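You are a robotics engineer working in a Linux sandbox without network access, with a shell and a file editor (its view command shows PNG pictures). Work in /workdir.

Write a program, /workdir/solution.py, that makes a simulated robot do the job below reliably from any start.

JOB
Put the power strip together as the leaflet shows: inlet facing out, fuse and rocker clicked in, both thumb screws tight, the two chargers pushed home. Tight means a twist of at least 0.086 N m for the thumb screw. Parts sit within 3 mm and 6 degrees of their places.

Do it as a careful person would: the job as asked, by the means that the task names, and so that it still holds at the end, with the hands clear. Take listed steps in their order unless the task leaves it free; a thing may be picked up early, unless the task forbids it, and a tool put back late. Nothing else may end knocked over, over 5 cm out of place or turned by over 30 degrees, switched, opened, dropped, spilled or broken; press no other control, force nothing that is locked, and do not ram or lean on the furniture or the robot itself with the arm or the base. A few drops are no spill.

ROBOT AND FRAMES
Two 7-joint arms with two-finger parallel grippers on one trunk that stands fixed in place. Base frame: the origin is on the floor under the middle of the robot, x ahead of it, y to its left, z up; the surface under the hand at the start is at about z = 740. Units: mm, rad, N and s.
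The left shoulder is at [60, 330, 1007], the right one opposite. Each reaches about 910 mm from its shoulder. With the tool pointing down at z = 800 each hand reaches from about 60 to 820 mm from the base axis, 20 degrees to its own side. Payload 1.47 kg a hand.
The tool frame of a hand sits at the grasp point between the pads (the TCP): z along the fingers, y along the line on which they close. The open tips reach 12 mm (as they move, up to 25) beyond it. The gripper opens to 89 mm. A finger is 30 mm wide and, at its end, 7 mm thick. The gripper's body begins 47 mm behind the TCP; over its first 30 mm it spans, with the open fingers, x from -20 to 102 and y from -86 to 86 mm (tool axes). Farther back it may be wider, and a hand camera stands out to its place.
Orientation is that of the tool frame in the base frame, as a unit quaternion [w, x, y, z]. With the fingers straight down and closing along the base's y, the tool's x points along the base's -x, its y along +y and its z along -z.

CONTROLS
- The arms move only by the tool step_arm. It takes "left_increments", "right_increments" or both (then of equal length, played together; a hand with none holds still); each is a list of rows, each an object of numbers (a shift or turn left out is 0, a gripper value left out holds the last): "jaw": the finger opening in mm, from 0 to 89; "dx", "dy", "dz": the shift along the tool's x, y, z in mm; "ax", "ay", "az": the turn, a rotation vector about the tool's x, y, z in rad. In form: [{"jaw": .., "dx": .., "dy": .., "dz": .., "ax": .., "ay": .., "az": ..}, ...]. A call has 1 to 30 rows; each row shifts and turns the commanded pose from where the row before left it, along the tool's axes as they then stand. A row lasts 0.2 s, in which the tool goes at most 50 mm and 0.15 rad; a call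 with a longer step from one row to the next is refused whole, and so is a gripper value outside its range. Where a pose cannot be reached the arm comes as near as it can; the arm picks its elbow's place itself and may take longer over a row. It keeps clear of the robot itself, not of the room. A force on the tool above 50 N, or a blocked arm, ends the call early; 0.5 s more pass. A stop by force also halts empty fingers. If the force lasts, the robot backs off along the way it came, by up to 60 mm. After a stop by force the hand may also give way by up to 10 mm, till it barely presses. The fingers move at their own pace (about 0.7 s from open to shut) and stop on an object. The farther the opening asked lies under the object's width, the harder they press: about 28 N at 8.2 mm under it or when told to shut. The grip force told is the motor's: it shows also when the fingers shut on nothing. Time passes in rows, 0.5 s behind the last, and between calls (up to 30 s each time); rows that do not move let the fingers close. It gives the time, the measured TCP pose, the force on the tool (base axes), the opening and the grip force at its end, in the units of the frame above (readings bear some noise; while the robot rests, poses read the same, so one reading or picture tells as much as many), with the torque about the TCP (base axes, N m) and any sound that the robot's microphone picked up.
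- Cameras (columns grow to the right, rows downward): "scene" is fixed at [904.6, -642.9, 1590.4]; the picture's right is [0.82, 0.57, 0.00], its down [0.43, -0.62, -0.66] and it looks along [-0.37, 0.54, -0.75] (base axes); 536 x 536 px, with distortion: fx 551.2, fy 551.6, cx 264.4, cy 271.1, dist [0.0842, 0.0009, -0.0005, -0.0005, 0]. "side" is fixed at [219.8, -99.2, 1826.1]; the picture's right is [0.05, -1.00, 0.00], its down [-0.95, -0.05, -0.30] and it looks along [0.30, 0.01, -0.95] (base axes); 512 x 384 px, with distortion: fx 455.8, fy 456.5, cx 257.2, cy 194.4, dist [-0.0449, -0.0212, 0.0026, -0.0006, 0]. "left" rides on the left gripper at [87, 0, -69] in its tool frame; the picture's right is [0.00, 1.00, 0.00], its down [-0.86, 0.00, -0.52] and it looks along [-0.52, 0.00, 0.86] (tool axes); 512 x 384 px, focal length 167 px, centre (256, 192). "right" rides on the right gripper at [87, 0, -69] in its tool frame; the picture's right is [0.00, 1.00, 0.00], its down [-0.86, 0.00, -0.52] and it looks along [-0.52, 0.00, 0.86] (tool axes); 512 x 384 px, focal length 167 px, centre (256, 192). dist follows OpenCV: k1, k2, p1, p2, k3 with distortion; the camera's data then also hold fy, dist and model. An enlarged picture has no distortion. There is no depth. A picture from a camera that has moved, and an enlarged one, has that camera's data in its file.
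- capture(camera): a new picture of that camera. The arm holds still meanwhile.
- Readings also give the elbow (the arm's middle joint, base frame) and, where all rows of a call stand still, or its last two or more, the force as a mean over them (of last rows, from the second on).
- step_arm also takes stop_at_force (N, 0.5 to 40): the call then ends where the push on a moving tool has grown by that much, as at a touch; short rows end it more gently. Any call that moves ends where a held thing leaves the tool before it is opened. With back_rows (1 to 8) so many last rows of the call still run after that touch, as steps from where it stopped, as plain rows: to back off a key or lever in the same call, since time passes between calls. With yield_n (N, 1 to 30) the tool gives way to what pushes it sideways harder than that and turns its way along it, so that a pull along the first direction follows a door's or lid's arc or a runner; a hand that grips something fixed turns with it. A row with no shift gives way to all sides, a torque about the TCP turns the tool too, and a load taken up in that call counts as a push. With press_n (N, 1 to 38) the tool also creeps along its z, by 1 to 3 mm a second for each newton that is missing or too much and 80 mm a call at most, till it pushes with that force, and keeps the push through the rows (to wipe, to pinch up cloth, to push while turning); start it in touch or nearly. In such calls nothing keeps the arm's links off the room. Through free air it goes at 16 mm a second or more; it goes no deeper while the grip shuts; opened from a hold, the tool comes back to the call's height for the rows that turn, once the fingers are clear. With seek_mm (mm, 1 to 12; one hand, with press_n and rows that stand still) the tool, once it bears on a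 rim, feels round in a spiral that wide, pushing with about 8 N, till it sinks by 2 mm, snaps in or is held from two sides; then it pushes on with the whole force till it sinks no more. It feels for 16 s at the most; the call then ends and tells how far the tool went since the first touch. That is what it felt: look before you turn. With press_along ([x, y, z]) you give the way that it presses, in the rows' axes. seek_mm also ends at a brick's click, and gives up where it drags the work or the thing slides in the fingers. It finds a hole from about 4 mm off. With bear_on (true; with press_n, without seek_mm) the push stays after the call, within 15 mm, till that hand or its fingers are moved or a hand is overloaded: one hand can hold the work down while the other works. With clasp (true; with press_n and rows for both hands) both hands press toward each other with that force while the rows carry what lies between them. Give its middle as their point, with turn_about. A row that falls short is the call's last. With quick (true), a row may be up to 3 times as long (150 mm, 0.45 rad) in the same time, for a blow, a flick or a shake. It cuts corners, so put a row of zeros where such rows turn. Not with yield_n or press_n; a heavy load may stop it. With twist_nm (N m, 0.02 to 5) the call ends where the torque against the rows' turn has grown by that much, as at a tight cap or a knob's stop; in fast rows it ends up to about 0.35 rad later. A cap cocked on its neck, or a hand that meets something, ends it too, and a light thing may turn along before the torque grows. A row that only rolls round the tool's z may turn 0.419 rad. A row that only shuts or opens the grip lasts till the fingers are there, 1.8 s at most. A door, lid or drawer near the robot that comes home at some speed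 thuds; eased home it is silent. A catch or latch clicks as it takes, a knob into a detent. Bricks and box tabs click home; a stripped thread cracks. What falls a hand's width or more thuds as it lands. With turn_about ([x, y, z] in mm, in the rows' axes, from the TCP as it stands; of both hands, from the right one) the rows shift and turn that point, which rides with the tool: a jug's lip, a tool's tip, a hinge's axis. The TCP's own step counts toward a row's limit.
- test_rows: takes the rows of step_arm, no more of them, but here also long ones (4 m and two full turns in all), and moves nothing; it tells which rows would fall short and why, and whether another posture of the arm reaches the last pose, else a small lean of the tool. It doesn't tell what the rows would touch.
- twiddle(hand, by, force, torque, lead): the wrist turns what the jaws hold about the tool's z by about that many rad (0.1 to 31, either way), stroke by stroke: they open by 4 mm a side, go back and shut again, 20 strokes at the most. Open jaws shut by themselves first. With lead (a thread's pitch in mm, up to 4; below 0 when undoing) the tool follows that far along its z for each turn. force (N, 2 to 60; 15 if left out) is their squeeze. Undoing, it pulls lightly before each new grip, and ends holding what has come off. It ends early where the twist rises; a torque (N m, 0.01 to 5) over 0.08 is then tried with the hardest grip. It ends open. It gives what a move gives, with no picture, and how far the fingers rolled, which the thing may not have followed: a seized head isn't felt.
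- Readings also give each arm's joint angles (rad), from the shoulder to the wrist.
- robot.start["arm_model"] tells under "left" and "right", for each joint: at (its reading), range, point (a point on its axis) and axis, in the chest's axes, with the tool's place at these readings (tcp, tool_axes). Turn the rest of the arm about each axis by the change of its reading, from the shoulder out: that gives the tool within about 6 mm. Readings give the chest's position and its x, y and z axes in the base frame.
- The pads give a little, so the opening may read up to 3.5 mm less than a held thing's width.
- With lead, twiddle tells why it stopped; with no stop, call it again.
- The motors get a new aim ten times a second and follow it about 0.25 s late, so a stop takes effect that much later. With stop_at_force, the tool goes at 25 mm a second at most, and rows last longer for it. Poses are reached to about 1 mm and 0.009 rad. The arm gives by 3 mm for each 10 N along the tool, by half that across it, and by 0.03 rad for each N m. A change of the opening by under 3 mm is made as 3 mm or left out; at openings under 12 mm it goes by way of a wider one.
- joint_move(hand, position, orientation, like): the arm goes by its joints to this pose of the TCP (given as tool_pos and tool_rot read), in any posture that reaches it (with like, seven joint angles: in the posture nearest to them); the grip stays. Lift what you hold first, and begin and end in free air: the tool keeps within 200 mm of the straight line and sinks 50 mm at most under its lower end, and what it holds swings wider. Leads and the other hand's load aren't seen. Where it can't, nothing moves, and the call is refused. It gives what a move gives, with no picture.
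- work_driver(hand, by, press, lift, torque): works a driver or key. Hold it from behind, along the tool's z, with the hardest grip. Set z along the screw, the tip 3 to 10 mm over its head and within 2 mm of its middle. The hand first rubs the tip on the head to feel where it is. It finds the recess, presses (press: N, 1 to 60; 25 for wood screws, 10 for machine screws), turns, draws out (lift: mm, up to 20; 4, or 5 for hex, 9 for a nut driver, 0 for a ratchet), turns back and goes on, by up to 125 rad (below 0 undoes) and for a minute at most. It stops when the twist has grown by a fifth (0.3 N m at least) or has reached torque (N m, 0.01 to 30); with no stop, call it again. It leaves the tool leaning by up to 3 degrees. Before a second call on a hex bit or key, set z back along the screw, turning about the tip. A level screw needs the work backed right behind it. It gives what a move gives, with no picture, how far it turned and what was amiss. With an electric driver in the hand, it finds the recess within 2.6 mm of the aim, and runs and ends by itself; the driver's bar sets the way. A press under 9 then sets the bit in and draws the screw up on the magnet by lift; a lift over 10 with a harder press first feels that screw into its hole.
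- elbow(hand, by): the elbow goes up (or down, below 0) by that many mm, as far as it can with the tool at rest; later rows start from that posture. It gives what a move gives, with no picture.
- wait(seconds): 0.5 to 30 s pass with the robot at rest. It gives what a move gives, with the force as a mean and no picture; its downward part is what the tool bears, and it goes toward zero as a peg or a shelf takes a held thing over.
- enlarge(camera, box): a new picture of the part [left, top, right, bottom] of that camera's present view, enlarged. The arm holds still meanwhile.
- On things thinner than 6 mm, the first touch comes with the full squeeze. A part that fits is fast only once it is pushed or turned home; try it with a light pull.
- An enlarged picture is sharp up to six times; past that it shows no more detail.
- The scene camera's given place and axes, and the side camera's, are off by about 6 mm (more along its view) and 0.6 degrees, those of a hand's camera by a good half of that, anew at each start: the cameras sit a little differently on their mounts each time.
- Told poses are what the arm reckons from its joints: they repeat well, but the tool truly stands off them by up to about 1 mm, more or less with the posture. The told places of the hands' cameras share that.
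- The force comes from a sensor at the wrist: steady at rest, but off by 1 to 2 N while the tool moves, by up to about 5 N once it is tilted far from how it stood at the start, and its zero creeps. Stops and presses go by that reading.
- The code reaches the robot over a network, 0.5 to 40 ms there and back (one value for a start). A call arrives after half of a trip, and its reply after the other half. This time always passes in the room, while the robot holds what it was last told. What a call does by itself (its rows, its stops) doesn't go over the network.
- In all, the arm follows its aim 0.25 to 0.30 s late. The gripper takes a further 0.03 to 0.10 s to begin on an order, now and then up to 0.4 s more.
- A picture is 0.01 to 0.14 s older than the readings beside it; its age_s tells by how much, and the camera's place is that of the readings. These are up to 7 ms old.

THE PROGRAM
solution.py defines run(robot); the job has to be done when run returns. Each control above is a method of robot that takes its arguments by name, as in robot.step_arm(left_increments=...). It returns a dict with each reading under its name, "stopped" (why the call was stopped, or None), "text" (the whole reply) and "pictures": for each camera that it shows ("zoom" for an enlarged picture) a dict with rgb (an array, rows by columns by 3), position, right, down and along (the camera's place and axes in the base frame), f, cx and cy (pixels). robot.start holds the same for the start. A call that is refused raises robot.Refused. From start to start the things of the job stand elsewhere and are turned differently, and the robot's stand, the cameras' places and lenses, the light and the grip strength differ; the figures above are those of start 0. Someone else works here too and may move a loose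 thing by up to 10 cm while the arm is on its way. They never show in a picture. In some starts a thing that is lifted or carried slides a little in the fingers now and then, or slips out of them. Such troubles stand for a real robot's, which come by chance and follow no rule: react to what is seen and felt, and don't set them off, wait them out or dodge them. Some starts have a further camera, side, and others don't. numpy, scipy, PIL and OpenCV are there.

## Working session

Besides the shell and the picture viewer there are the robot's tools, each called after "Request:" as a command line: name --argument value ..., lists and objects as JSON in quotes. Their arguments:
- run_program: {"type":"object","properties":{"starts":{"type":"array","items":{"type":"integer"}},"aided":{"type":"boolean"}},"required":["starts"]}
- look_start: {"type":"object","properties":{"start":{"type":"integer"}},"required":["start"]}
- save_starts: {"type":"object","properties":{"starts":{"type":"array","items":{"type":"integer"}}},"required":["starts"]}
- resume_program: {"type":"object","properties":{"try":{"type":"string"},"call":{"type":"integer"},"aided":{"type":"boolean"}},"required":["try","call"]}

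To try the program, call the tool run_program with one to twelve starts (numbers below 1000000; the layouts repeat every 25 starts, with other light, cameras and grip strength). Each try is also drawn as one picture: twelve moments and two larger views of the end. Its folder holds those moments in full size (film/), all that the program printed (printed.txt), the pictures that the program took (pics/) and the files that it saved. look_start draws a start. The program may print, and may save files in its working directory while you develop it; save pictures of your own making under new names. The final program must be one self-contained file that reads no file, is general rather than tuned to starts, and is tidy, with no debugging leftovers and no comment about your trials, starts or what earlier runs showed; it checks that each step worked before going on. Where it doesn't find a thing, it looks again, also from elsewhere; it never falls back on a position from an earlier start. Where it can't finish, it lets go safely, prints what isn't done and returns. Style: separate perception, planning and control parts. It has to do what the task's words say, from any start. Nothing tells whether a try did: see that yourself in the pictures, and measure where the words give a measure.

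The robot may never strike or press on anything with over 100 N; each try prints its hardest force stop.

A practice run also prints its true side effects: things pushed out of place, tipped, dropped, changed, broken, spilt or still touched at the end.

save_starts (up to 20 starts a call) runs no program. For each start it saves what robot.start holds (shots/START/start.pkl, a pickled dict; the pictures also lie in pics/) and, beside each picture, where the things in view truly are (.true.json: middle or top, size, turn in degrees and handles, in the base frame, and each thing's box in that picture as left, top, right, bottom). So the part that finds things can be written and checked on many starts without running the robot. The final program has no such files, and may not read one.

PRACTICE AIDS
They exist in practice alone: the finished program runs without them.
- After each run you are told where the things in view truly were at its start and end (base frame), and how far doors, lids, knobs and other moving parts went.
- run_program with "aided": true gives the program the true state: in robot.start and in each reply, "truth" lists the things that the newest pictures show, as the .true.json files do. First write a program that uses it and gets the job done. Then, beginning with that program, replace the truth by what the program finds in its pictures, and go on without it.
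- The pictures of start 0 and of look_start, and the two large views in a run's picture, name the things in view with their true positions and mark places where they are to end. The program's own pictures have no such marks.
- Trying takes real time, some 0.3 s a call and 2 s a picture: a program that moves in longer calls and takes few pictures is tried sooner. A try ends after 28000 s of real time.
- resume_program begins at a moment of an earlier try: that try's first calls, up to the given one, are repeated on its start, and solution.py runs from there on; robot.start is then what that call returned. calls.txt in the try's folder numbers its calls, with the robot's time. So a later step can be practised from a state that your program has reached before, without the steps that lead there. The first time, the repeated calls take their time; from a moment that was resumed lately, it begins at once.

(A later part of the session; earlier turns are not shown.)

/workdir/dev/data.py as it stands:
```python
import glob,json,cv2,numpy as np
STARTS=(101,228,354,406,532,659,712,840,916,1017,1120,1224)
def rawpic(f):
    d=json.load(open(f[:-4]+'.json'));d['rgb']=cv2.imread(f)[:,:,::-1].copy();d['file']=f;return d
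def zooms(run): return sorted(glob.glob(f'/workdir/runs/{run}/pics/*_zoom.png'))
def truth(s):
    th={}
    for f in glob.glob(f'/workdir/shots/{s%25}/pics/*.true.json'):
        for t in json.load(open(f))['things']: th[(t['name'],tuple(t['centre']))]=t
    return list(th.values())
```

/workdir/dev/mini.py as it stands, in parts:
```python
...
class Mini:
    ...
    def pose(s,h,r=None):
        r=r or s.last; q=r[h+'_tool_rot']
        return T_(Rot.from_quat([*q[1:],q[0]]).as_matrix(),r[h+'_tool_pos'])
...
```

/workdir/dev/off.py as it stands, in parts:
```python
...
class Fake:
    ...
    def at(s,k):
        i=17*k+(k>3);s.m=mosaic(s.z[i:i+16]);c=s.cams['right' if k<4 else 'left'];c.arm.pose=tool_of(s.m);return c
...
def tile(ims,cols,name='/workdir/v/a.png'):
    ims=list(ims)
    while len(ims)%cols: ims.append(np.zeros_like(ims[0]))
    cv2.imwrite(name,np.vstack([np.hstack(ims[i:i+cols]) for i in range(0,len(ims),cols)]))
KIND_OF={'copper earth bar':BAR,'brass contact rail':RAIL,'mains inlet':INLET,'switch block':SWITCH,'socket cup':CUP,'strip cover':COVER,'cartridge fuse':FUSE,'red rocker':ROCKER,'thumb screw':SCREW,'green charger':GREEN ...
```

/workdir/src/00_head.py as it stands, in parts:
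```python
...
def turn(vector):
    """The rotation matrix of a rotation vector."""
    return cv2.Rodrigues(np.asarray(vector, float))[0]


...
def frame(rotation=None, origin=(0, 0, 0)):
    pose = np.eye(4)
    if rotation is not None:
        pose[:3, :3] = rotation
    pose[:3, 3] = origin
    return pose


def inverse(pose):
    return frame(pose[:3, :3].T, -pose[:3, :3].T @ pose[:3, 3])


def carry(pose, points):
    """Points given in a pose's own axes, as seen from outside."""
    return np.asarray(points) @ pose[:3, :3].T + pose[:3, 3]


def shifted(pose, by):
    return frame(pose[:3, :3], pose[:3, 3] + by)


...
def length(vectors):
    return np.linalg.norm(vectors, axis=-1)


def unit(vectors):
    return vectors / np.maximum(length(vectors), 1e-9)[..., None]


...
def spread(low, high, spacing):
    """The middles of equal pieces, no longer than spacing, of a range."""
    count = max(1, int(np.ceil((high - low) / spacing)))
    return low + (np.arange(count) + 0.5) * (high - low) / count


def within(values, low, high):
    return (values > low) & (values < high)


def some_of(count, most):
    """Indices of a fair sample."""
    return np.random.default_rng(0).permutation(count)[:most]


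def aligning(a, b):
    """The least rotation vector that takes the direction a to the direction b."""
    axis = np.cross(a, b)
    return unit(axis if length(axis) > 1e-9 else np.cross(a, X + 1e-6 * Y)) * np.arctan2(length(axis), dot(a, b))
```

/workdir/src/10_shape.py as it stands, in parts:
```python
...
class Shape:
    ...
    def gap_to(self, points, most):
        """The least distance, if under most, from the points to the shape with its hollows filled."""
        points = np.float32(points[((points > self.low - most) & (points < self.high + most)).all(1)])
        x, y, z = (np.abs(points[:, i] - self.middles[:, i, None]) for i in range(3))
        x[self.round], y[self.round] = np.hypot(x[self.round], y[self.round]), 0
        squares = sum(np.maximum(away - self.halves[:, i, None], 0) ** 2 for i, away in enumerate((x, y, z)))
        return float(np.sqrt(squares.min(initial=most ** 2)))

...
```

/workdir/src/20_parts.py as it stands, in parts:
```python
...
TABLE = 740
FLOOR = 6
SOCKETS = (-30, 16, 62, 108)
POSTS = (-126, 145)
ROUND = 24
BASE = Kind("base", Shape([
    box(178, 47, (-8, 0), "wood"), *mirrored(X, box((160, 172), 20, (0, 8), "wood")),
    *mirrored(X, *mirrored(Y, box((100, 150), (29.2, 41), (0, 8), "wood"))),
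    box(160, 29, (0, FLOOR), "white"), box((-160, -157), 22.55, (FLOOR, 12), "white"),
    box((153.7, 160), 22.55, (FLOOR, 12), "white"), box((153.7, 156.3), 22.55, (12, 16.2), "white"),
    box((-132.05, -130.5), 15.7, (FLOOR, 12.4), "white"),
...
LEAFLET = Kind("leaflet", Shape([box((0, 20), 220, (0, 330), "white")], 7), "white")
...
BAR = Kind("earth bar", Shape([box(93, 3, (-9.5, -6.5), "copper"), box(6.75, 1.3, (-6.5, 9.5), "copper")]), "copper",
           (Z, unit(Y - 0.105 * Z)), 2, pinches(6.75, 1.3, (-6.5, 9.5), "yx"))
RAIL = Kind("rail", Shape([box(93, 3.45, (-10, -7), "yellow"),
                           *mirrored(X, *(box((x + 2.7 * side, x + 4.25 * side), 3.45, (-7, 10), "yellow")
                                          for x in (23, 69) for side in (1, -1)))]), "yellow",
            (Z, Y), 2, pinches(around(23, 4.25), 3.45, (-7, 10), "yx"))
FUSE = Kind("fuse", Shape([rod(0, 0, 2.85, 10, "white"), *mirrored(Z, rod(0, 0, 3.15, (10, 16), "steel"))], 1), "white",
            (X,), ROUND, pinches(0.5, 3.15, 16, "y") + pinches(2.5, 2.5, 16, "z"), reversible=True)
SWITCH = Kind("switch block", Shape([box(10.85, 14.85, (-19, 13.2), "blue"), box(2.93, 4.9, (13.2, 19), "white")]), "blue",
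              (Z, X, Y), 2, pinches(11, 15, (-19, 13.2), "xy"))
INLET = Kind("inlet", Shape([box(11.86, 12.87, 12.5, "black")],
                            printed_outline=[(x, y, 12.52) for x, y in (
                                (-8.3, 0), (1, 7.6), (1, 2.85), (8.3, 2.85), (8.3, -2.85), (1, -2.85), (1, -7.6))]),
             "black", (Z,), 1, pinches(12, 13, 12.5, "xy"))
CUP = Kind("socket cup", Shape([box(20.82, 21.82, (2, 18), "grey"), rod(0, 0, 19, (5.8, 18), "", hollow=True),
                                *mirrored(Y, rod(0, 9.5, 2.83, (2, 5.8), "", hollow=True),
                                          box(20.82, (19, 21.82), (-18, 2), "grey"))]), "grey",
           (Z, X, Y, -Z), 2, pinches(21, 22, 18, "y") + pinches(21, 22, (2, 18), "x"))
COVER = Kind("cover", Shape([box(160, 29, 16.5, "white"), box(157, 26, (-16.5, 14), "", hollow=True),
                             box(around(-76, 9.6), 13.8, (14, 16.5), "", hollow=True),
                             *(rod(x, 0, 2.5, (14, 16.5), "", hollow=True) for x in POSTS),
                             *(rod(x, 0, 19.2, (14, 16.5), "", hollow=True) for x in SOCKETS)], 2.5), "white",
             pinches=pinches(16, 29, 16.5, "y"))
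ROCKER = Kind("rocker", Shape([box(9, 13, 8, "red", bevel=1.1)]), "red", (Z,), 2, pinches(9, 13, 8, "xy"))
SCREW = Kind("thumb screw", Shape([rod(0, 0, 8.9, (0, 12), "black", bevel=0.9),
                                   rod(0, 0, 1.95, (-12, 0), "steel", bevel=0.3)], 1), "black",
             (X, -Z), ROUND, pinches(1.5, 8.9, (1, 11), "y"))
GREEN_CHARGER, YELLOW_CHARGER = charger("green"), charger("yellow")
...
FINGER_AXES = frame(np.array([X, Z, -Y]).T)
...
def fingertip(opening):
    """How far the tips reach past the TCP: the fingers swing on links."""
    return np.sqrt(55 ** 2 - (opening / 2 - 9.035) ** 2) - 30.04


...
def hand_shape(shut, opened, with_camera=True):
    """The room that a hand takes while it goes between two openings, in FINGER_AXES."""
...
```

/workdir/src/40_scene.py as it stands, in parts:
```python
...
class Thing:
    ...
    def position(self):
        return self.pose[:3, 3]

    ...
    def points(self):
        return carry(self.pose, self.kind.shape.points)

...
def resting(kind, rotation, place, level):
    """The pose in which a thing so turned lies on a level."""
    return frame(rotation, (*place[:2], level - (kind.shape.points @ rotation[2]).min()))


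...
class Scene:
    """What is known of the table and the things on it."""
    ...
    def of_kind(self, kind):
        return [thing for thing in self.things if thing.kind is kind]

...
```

```bash
cd /workdir && cat > src/25_seats.py <<'E'
@dataclass
class Seat:
    """Where a part belongs on the base, how far over that it is let go, and what then brings it home."""
    kind: Kind
    pose: np.ndarray
    standoff: float = 0.0
    finish: str = ""


SEATS = (Seat(BAR, frame(None, (39, 0, FLOOR + 9.5))),
         *(Seat(RAIL, frame(None, (39, y, FLOOR + 10))) for y in (9.5, -9.5)),
         Seat(FUSE, frame(turn(90 * DEG * X) @ turn(90 * DEG * Z), (-104, 0, 19.9)), 5.5, "press"),
         Seat(SWITCH, frame(None, (-76, 0, FLOOR + 19))),
         Seat(INLET, frame(None, (-144.5, 0, FLOOR + 12.5))),
         *(Seat(CUP, frame(None, (x, 0, FLOOR + 18))) for x in SOCKETS),
         Seat(COVER, frame(None, (0, 0, 28.5))),
         Seat(ROCKER, frame(None, (-76, 0, 46)), 4, "press"),
         *(Seat(SCREW, frame(None, (x, 0, 45)), 9, "screw") for x in POSTS),
         Seat(GREEN_CHARGER, frame(None, (SOCKETS[0], 0, 45)), 10, "press"),
         Seat(YELLOW_CHARGER, frame(None, (SOCKETS[2], 0, 45)), 10, "press"))


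E
cat > src/50_reach.py <<'E'
# ======================================================================================================================
# Planning
# ======================================================================================================================

SHOULDERS = {"left": np.array([60.0, 330, 1007]), "right": np.array([60.0, -330, 1007])}
JOINT_SIGNS = {"left": np.array([-1, 1, -1, 1, -1, 1, -1]), "right": np.ones(7)}
JOINTS_LOW = np.array([-3.05, -2.02, -3.05, -0.05, -3.05, -1.66, -3.05])
JOINTS_HIGH = np.array([3.05, 2.06, 3.05, 3.16, 3.05, 3.1, 3.05])
UPPER_ARM, FOREARM, WRIST_TO_TCP = np.array([[52.5, 0, 293], [-77.5, 0, 342.5], [-76, 0, 246.8]])
STRAIGHT_ELBOW = 0.3998
FINGERS_DOWN = turn(np.pi * X)
UNDERSIDE = np.vstack([-Z, *(turn(a * Z) @ unit(X - dip * Z) for dip in (0, 1) for a in spread(0, 2 * np.pi, 0.8))])


def turns(axis, angles):
    return Rotation.from_rotvec(np.multiply.outer(angles, axis)).as_matrix()


def arm_at(hand, joints):
    """For each row of joint angles: the tool's pose, and points on the underside of the arm."""
    q = (joints * JOINT_SIGNS[hand]).T
    upper = turns(Z, q[0]) @ turns(Y, q[1]) @ turns(Z, q[2])
    fore = upper @ turns(Y, q[3])
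    last = fore @ turns(Z, q[4]) @ turns(Y, q[5])
    elbow = SHOULDERS[hand] + upper @ UPPER_ARM
    wrist = elbow + fore @ FOREARM
    tools = np.tile(np.eye(4), (len(joints), 1, 1))
    tools[:, :3, :3], tools[:, :3, 3] = last @ turns(Z, q[6] + np.pi), wrist + last @ WRIST_TO_TCP
    balls = ((elbow, 90), (wrist - 170 * fore[..., 2], 65), (wrist, 80), (tools[:, :3, 3] - 240 * last[..., 2], 50))
    return tools, np.hstack([centre[:, None] + radius * UNDERSIDE for centre, radius in balls])


def postures(hand, tool):
    """Joint angles that give the tool this pose, one set for each roll of the wrist, and how awkward each is."""
    roll, branch = np.tile(np.linspace(-2.85, 2.85, 229), 2), np.repeat([1, -1], 229)
    last = tool[:3, :3] @ turns(Z, -roll - np.pi)
    reach = tool[:3, 3] - last @ WRIST_TO_TCP - SHOULDERS[hand]
    upper_length, fore_length, out = length(UPPER_ARM), length(FOREARM), unit(reach)
    stretch = (dot(reach, reach) - upper_length ** 2 - fore_length ** 2) / (2 * upper_length * fore_length)
    bend = np.arccos(np.clip(stretch, -1, 1)) + STRAIGHT_ELBOW
    slant = np.arctan2(*(UPPER_ARM + turns(Y, bend) @ FOREARM).T[::2])
    across = last[..., 1] - dot(last[..., 1], out)[:, None] * out
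    cosine = -dot(last[..., 1], out) / np.tan(bend - slant) / length(across)
    sine = branch * np.sqrt(np.maximum(1 - cosine ** 2, 0))
    inward = unit(cosine[:, None] * across + sine[:, None] * np.cross(out, across))
    upper = np.stack([inward, np.cross(out, inward), out], -1) @ turns(Y, -slant)
    wrist = (upper @ turns(Y, bend)).swapaxes(1, 2) @ last
    side = np.where(upper[:, 2, 0] < 0, 1, -1)
    joints = JOINT_SIGNS[hand] * np.c_[
        np.arctan2(side * upper[:, 1, 2], side * upper[:, 0, 2]), side * np.arccos(np.clip(upper[:, 2, 2], -1, 1)),
        np.arctan2(side * upper[:, 2, 1], -side * upper[:, 2, 0]), bend, np.arctan2(-wrist[:, 0, 1], wrist[:, 1, 1]),
        np.arctan2(-wrist[:, 2, 0], wrist[:, 2, 2]), roll]
    level = unit(np.cross(Z, out))
    swivel = np.arctan2(dot(inward, level), -dot(inward, np.cross(out, level)))
    awkward = (0.5 * swivel ** 2 + 0.08 * joints[:, 4] ** 2 + 0.02 * roll ** 2 + 4 * np.maximum(stretch - 0.85, 0)
               + 1.5 * np.maximum(0.4 - np.abs(joints[:, 5]), 0) ** 2)
    possible = (within(stretch, -0.75, 0.985) & (np.abs(cosine) < 1) & (np.abs(swivel) < 1.3)
                & within(joints, JOINTS_LOW + 0.15, JOINTS_HIGH - 0.15).all(1))
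    return joints[possible], awkward[possible]


class Room:
    """What the arm, the hand and a held part have to keep clear of."""
    CELL, CELLS, CORNER = 5, (300, 480), np.array([-200, -1200])

    def __init__(self, scene, without=()):
        self.scene = scene
        self.points = np.vstack([np.empty((0, 3)), *(thing.points for thing in scene.things if thing not in without)])
        self.places = self.CORNER + self.CELL * np.stack(np.indices(self.CELLS), -1)
        tops = np.full(self.CELLS, TABLE, np.float32)
        np.maximum.at(tops, self.cells(self.points), self.points[:, 2])
        bare = (tops == TABLE) & within(self.places, scene.table_low, scene.table_high).all(2)
        self.elbow_room = self.CELL * cv2.distanceTransform(np.uint8(bare), cv2.DIST_L2, 5)
        tops[~within(self.places[..., 1], min(scene.table_low[1], -600), max(scene.table_high[1], 600))] = 2000
        self.heights = cv2.dilate(tops, cv2.getStructuringElement(cv2.MORPH_ELLIPSE, (7, 7)))

    def cells(self, points):
        index = np.clip(np.int32(np.rint((points[..., :2] - self.CORNER) / self.CELL)), 0, np.array(self.CELLS) - 1)
        return index[..., 0], index[..., 1]

    def headroom(self, points):
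        """The least height of the points (second last axis) over what is under or close beside them."""
        return (points[..., 2] - self.heights[self.cells(points)]).min(-1)

    def gap(self, tool, shut, opened, most=6):
        """The distance, if under most, between the hand and the nearest thing."""
        return hand_shape(round(shut), round(opened)).gap_to(carry(inverse(tool @ FINGER_AXES), self.points), most)

    def posture(self, hand, tool, like=None):
        """The best joint angles for a pose, or the nearest to given ones, and their cost; none and inf if none do."""
        joints, costs = postures(hand, tool)
        if not len(joints):
            return None, np.inf
        costs = costs if like is None else 0.2 * costs + length(joints - like) ** 2
        costs[self.headroom(arm_at(hand, joints)[1]) < 15] = np.inf
        return (joints[costs.argmin()] if costs.min() < np.inf else None), costs.min()

    def rise_needed(self, tool, load):
        """How far the tool has to go up before it and its load (points in its axes) can be moved about."""
        return max(25 - self.headroom(carry(tool, load)), 0)

    def passable(self, hand, start, end, load):
        tools, undersides = arm_at(hand, np.linspace(start, end, 3 + int(30 * np.abs(end - start).max())))
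        heights = self.headroom(np.array([carry(tool, load) for tool in tools]))
        return self.headroom(undersides)[1:].min() > 5 and heights.min() > min(12, heights[0] - 3, heights[-1] - 3)

    def way(self, hand, start, end, load):
        """Postures to pass through, up to the end: as low a way as is free, drawn in toward the robot if need be."""
        ends = list(zip(arm_at(hand, np.array([start, end]))[0], (start, end)))
        for inward, up in ((0, 0), (0, 40), (60, 30), (0, 90), (140, 70), (60, 160), (240, 130), (160, 260)):
            first, second = (self.posture(hand, shifted(tool, up * Z - min(inward, tool[0, 3] - 330) * X), joints)[0]
                             for tool, joints in ends)
            for vias in ([first], [second], [first, second]) if up else ([],):
                stations = [start, *vias, end]
                if all(via is not None for via in vias) and all(
                        self.passable(hand, a, b, load) for a, b in itertools.pairwise(stations)):
                    return stations[1:]
        return None


E
cat > src/60_plan.py <<'E'
LEAST_PLAY = 5
PAD_HALF_WIDTH, PAD_INSET = 15, 1.5


@dataclass
class Grip:
    """The tool's pose in a part's axes, the part's width between the pads, and how poor the hold is."""
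    tool: np.ndarray
    width: float
    cost: float

    def opening(self, play=LEAST_PLAY):
        return max(self.width + play, 12)


def grips_on_pinch(kind, pinch, axis):
    """Grips on two opposite faces: from all round, shallow and deep, and with the pads' middles or their sides."""
    middle, half = (pinch.low + pinch.high) / 2, (pinch.high - pinch.low) / 2
    across, width = np.eye(3)[axis], 2 * half[axis]
    face = np.array(list(itertools.product(*([0] if i == axis else spread(-half[i], half[i], 1) for i in range(3)))))
    hand = hand_shape(round(width) + 2, round(width) + LEAST_PLAY)
    for angle, flip in itertools.product(np.arange(24) * 15 * DEG, (1,) if kind.symmetry == ROUND else (1, -1)):
        ahead = turn(angle * across) @ np.roll(across, 1)
        axes = np.array([np.cross(flip * across, ahead), flip * across, ahead]).T
        sideways, _, deep = (face @ axes).T
        for reach, slide in itertools.product((3, 5, 7, 9, 12, 15, 18, 22, 26), (0, 6, -6, 11, -11)):
            tip = deep.min() + reach
            inset = np.minimum(PAD_HALF_WIDTH - np.abs(sideways - slide), tip - PAD_INSET - deep)
            touched = face[inset > 0]
            tool = frame(axes, middle + axes @ (slide, 0, tip - fingertip(width)))
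            if len(touched) > 3 and hand.gap_to(carry(inverse(tool @ FINGER_AXES), kind.shape.points), 1) > 0.3:
                lever = length(np.cross(touched.mean(0) + middle, across))
                cost = (2.5 + 0.1 * lever) / length(touched.std(0)) + 2 / inset.max() + 0.025 * abs(slide)
                yield Grip(tool, width, cost)


@lru_cache(maxsize=None)
def grips_of(kind):
    """A kind's grips, and the same as arrays: tool poses, costs, and the corners of the hands."""
    grips = [replace(grip, cost=grip.cost + 0.15 * rank) for rank, (pinch, axis) in enumerate(kind.pinches)
             for grip in grips_on_pinch(kind, pinch, axis)]
    least = min(grip.cost for grip in grips)
    grips = [grip for grip in grips if grip.cost < least + 2.5]
    outlines = [carry(grip.tool, hand_outline(grip.width, grip.opening())) for grip in grips]
    return grips, np.array([grip.tool for grip in grips]), np.array([grip.cost for grip in grips]), np.array(outlines)


class Placement:
    """A part at a pose, and what it costs either hand to hold it there by each grip.

    The costs begin as low estimates and are worked out in full only for the grips that come into question."""

    def __init__(self, room, kind, pose, lean_weight=0.6):
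        self.room, self.kind, self.pose = room, kind, pose
        self.grips, tools, self.grip_costs, outlines = grips_of(kind)
        twins = pose @ kind.twins
        cants = np.abs(twins[:, 2, :3] @ tools[:, :3, 1].T)
        self.twins = twins[(cants < 0.55).any(1)]
        tools = self.twins[:, None] @ tools
        lean, cant = np.arccos(np.clip(-tools[..., 2, 2], -1, 1)), np.abs(tools[..., 2, 1])
        height = np.einsum("gpi,ti->tgp", outlines, self.twins[:, 2, :3]).min(2) + pose[2, 3] - TABLE
        costs = np.where((height > 0.1) & (lean < 92 * DEG) & (cant < 0.55),
                         lean_weight * lean ** 2 + 3 * cant + 0.6 / np.clip(height, 1, 4), np.inf)
        flanges = tools[..., :3, 3] - WRIST_TO_TCP[2] * tools[..., :3, 2]
        self.costs = np.array([costs + np.interp(length(flanges - SHOULDERS[hand]), (660, 725), (0, 0.3), right=np.inf)
                               for hand in HANDS], np.float32)
        self.lowest = self.costs.min(1, initial=np.inf)
        self.joints = {}

    def work_out(self, hand, twin, grip):
        tool, width = self.twins[twin] @ self.grips[grip].tool, self.grips[grip].width
        gap, joints, cost = self.room.gap(tool, width, self.grips[grip].opening()), None, np.inf
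        if gap > 0.2:
            joints, cost = self.room.posture(HANDS[hand], tool)
        else:
            self.costs[:, twin, grip] = np.inf
        self.joints[hand, twin, grip] = joints
        self.costs[hand, twin, grip] += cost + 2.5 / (gap + 0.3) - 0.39
        self.lowest[:, grip] = self.costs[:, :, grip].min(1)

    def hold(self, hand, grip):
        """The cheapest way for a hand to hold the part by a grip, or None if its cost had to be put up first."""
        key = hand, self.costs[hand, :, grip].argmin(), grip
        return Hold(self.twins[key[1]], self.joints[key]) if key in self.joints else self.work_out(*key)


@dataclass
class Hold:
    part: np.ndarray
    joints: np.ndarray


@dataclass
class Transfer:
    """One carry of a part: which hand takes it how, where from and where to."""
    hand: str
    grip: Grip
    source: Hold
    target: Hold
    cost: float
    final: bool = True


def transfer_costs(source, target):
    return source.lowest + source.grip_costs + target.lowest


def best_transfer(source, target, limit):
    while True:
        costs = transfer_costs(source, target)
        hand, grip = np.unravel_index(costs.argmin(), costs.shape)
        if costs[hand, grip] >= limit:
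            return None
        first = source.hold(hand, grip)
        second = first and target.hold(hand, grip)
        if second:
            return Transfer(HANDS[hand], source.grips[grip], first, second, costs[hand, grip])


def table_stops(room, kind, near):
    """Free places to put a part down, in each way that it can lie: close to a point, and where both hands reach."""
    places = room.places[::4, ::4][room.elbow_room[::4, ::4] > 25]
    reaches = np.array([length(places - SHOULDERS[hand][:2]) for hand in HANDS])
    drawbacks = (0.1 * np.abs(reaches.min(0) - 480) + 0.03 * length(places - near[:2]),
                 0.15 * np.maximum(reaches.max(0), 560))
    for up, yaw in itertools.product(kind.rests[:1], spread(0, 2 * np.pi, 30 * DEG) + 15 * DEG):
        rotation = turn(yaw * Z) @ turn(aligning(up, Z))
        outline = (kind.shape.points[some_of(len(kind.shape.points), 80)] @ rotation.T)[:, :2]
        space = np.minimum(room.elbow_room[room.cells(places[:, None] + outline)].min(1), 55)
        for index in {(space - drawback - 1e3 * (space < 15)).argmax() for drawback in drawbacks}:
            yield Placement(room, kind, resting(kind, rotation, places[index], TABLE))


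def plan_transfer(room, thing, goal):
    """The first carry of the cheapest route to a goal pose: direct, or by way of the table."""
    source, target = Placement(room, thing.kind, thing.pose), Placement(room, thing.kind, goal, lean_weight=1.0)
    best = best_transfer(source, target, 9)
    limit = best.cost if best else 16
    if limit > 2 * source.grip_costs.min() + STOP_COST + 1:
        stops = list(table_stops(room, thing.kind, thing.position))
        while stops:
            bounds = [transfer_costs(source, stop).min() + transfer_costs(stop, target).min() for stop in stops]
            stop = stops.pop(np.argmin(bounds))
            if min(bounds) + STOP_COST >= limit:
                break
            first = best_transfer(source, stop, limit - STOP_COST - transfer_costs(stop, target).min())
            second = first and best_transfer(stop, target, limit - STOP_COST - first.cost)
            if second:
                best = replace(first, cost=first.cost + STOP_COST + second.cost, final=False)
                limit = best.cost - 0.2
    return best


STOP_COST = 1.5


E
cat >> src/20_parts.py <<'E'
def hand_outline(shut, opened):
    """The points of a hand that stand out, in the tool's axes."""
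    tip, back, side = fingertip(shut), fingertip(opened), opened / 2
    return np.vstack([list(itertools.product(xs, (y, -y), (z,))) for xs, y, z in (
        ((-12.5, 12.5), side + 7, tip), ((-15.9, 15.9), side + 7, tip - 2.3), ((-14, 14), side + 24, tip - 38),
        ((-14, 14), side + 42, back - 53), ((-24, 24), 54, -46), ((-38, 38), 54, -80), ((-38, 38), 54, -200),
        ((-57,), 17, -79), ((-57,), 17, -122), ((70, 103), 17, -60), ((103,), 17, -102))])


E
cat > dev/t_plan.py <<'E'
exec(open('/workdir/dev/off.py').read())
KINDS={k.name:k for k in [*COUNTS,LEAFLET]}
def load(st):
    th,lo,hi=pickle.load(open(f'/workdir/d2/scene{st}.pkl','rb'));sc=Scene();sc.things=[Thing(KINDS[n],p,s) for n,p,s in th];sc.table_low,sc.table_high=lo,hi;return sc
def desc(T): return f'{np.arccos(np.clip(-T[2,2],-1,1))/DEG:.0f}'
if __name__=='__main__':
  for st in map(int,sys.argv[1:]):
    sc=load(st);base=sc.of_kind(BASE)[0];out=[];T0=time.time()
    for seat in SEATS:
        goal=shifted(base.pose@seat.pose,seat.standoff*Z);t0=time.time();txt=seat.kind.name[:4]+':'
        for k in range(3):
            c=[(plan_transfer(Room(sc,[t]),t,goal),t) for t in sc.of_kind(seat.kind) if t.loose]
            p,t=min(c,key=lambda a:a[0].cost if a[0] else 99)
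            if not p: txt+=f'NONE{t.position.round()}';break
            txt+=f'{p.hand[0]}{desc(p.source.part@p.grip.tool)}>{desc(p.target.part@p.grip.tool)},{p.cost:.1f}'+('' if p.final else '+')
            t.pose=p.target.part
            if p.final: break
        t.pose=base.pose@seat.pose;t.seated=True;out.append(txt+(f'({time.time()-t0:.0f}s)' if time.time()-t0>4 else ''))
    print(st,f'{time.time()-T0:.0f}s',' '.join(out),flush=True)
E
export OMP_NUM_THREADS=1; cat > /tmp/a.py <<'E'
exec(open('/workdir/dev/off.py').read())
for K in set(KIND_OF.values()):
    t=time.time();g=grips_of(K);print(K.name,len(g[0]),g[2].min().round(2),round(time.time()-t,1))
E
python3 /tmp/a.py; timeout 500 python3 dev/t_plan.py 101
```

```text
cover 992 0.4 1.1
earth bar 720 0.64 0.9
green charger 2710 0.62 1.1
rail 1812 0.92 1.2
fuse 1792 0.41 0.4
switch block 3752 0.36 1.1
inlet 3784 0.38 0.9
socket cup 3536 0.41 1.3
thumb screw 986 1.17 0.2
yellow charger 2710 0.62 1.1
rocker 3858 0.42 0.8
101 29s eart:l30>30,3.6 rail:l30>30,3.2 rail:l43>45,4.3 fuse:r0>0,3.8(5s) swit:r0>0,1.1 inle:l15>15,1.7 sock:r0>0,0.9 sock:r0>0,0.9 sock:r0>0,0.9 sock:r0>0,1.0 cove:r45>45,2.8 rock:r0>0,1.2 thum:l15>75,4.5 thum:r15>0,9.7+r60>30,4.3 gree:NONE[855. 164. 757.] yell:r34>60,4.0
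```

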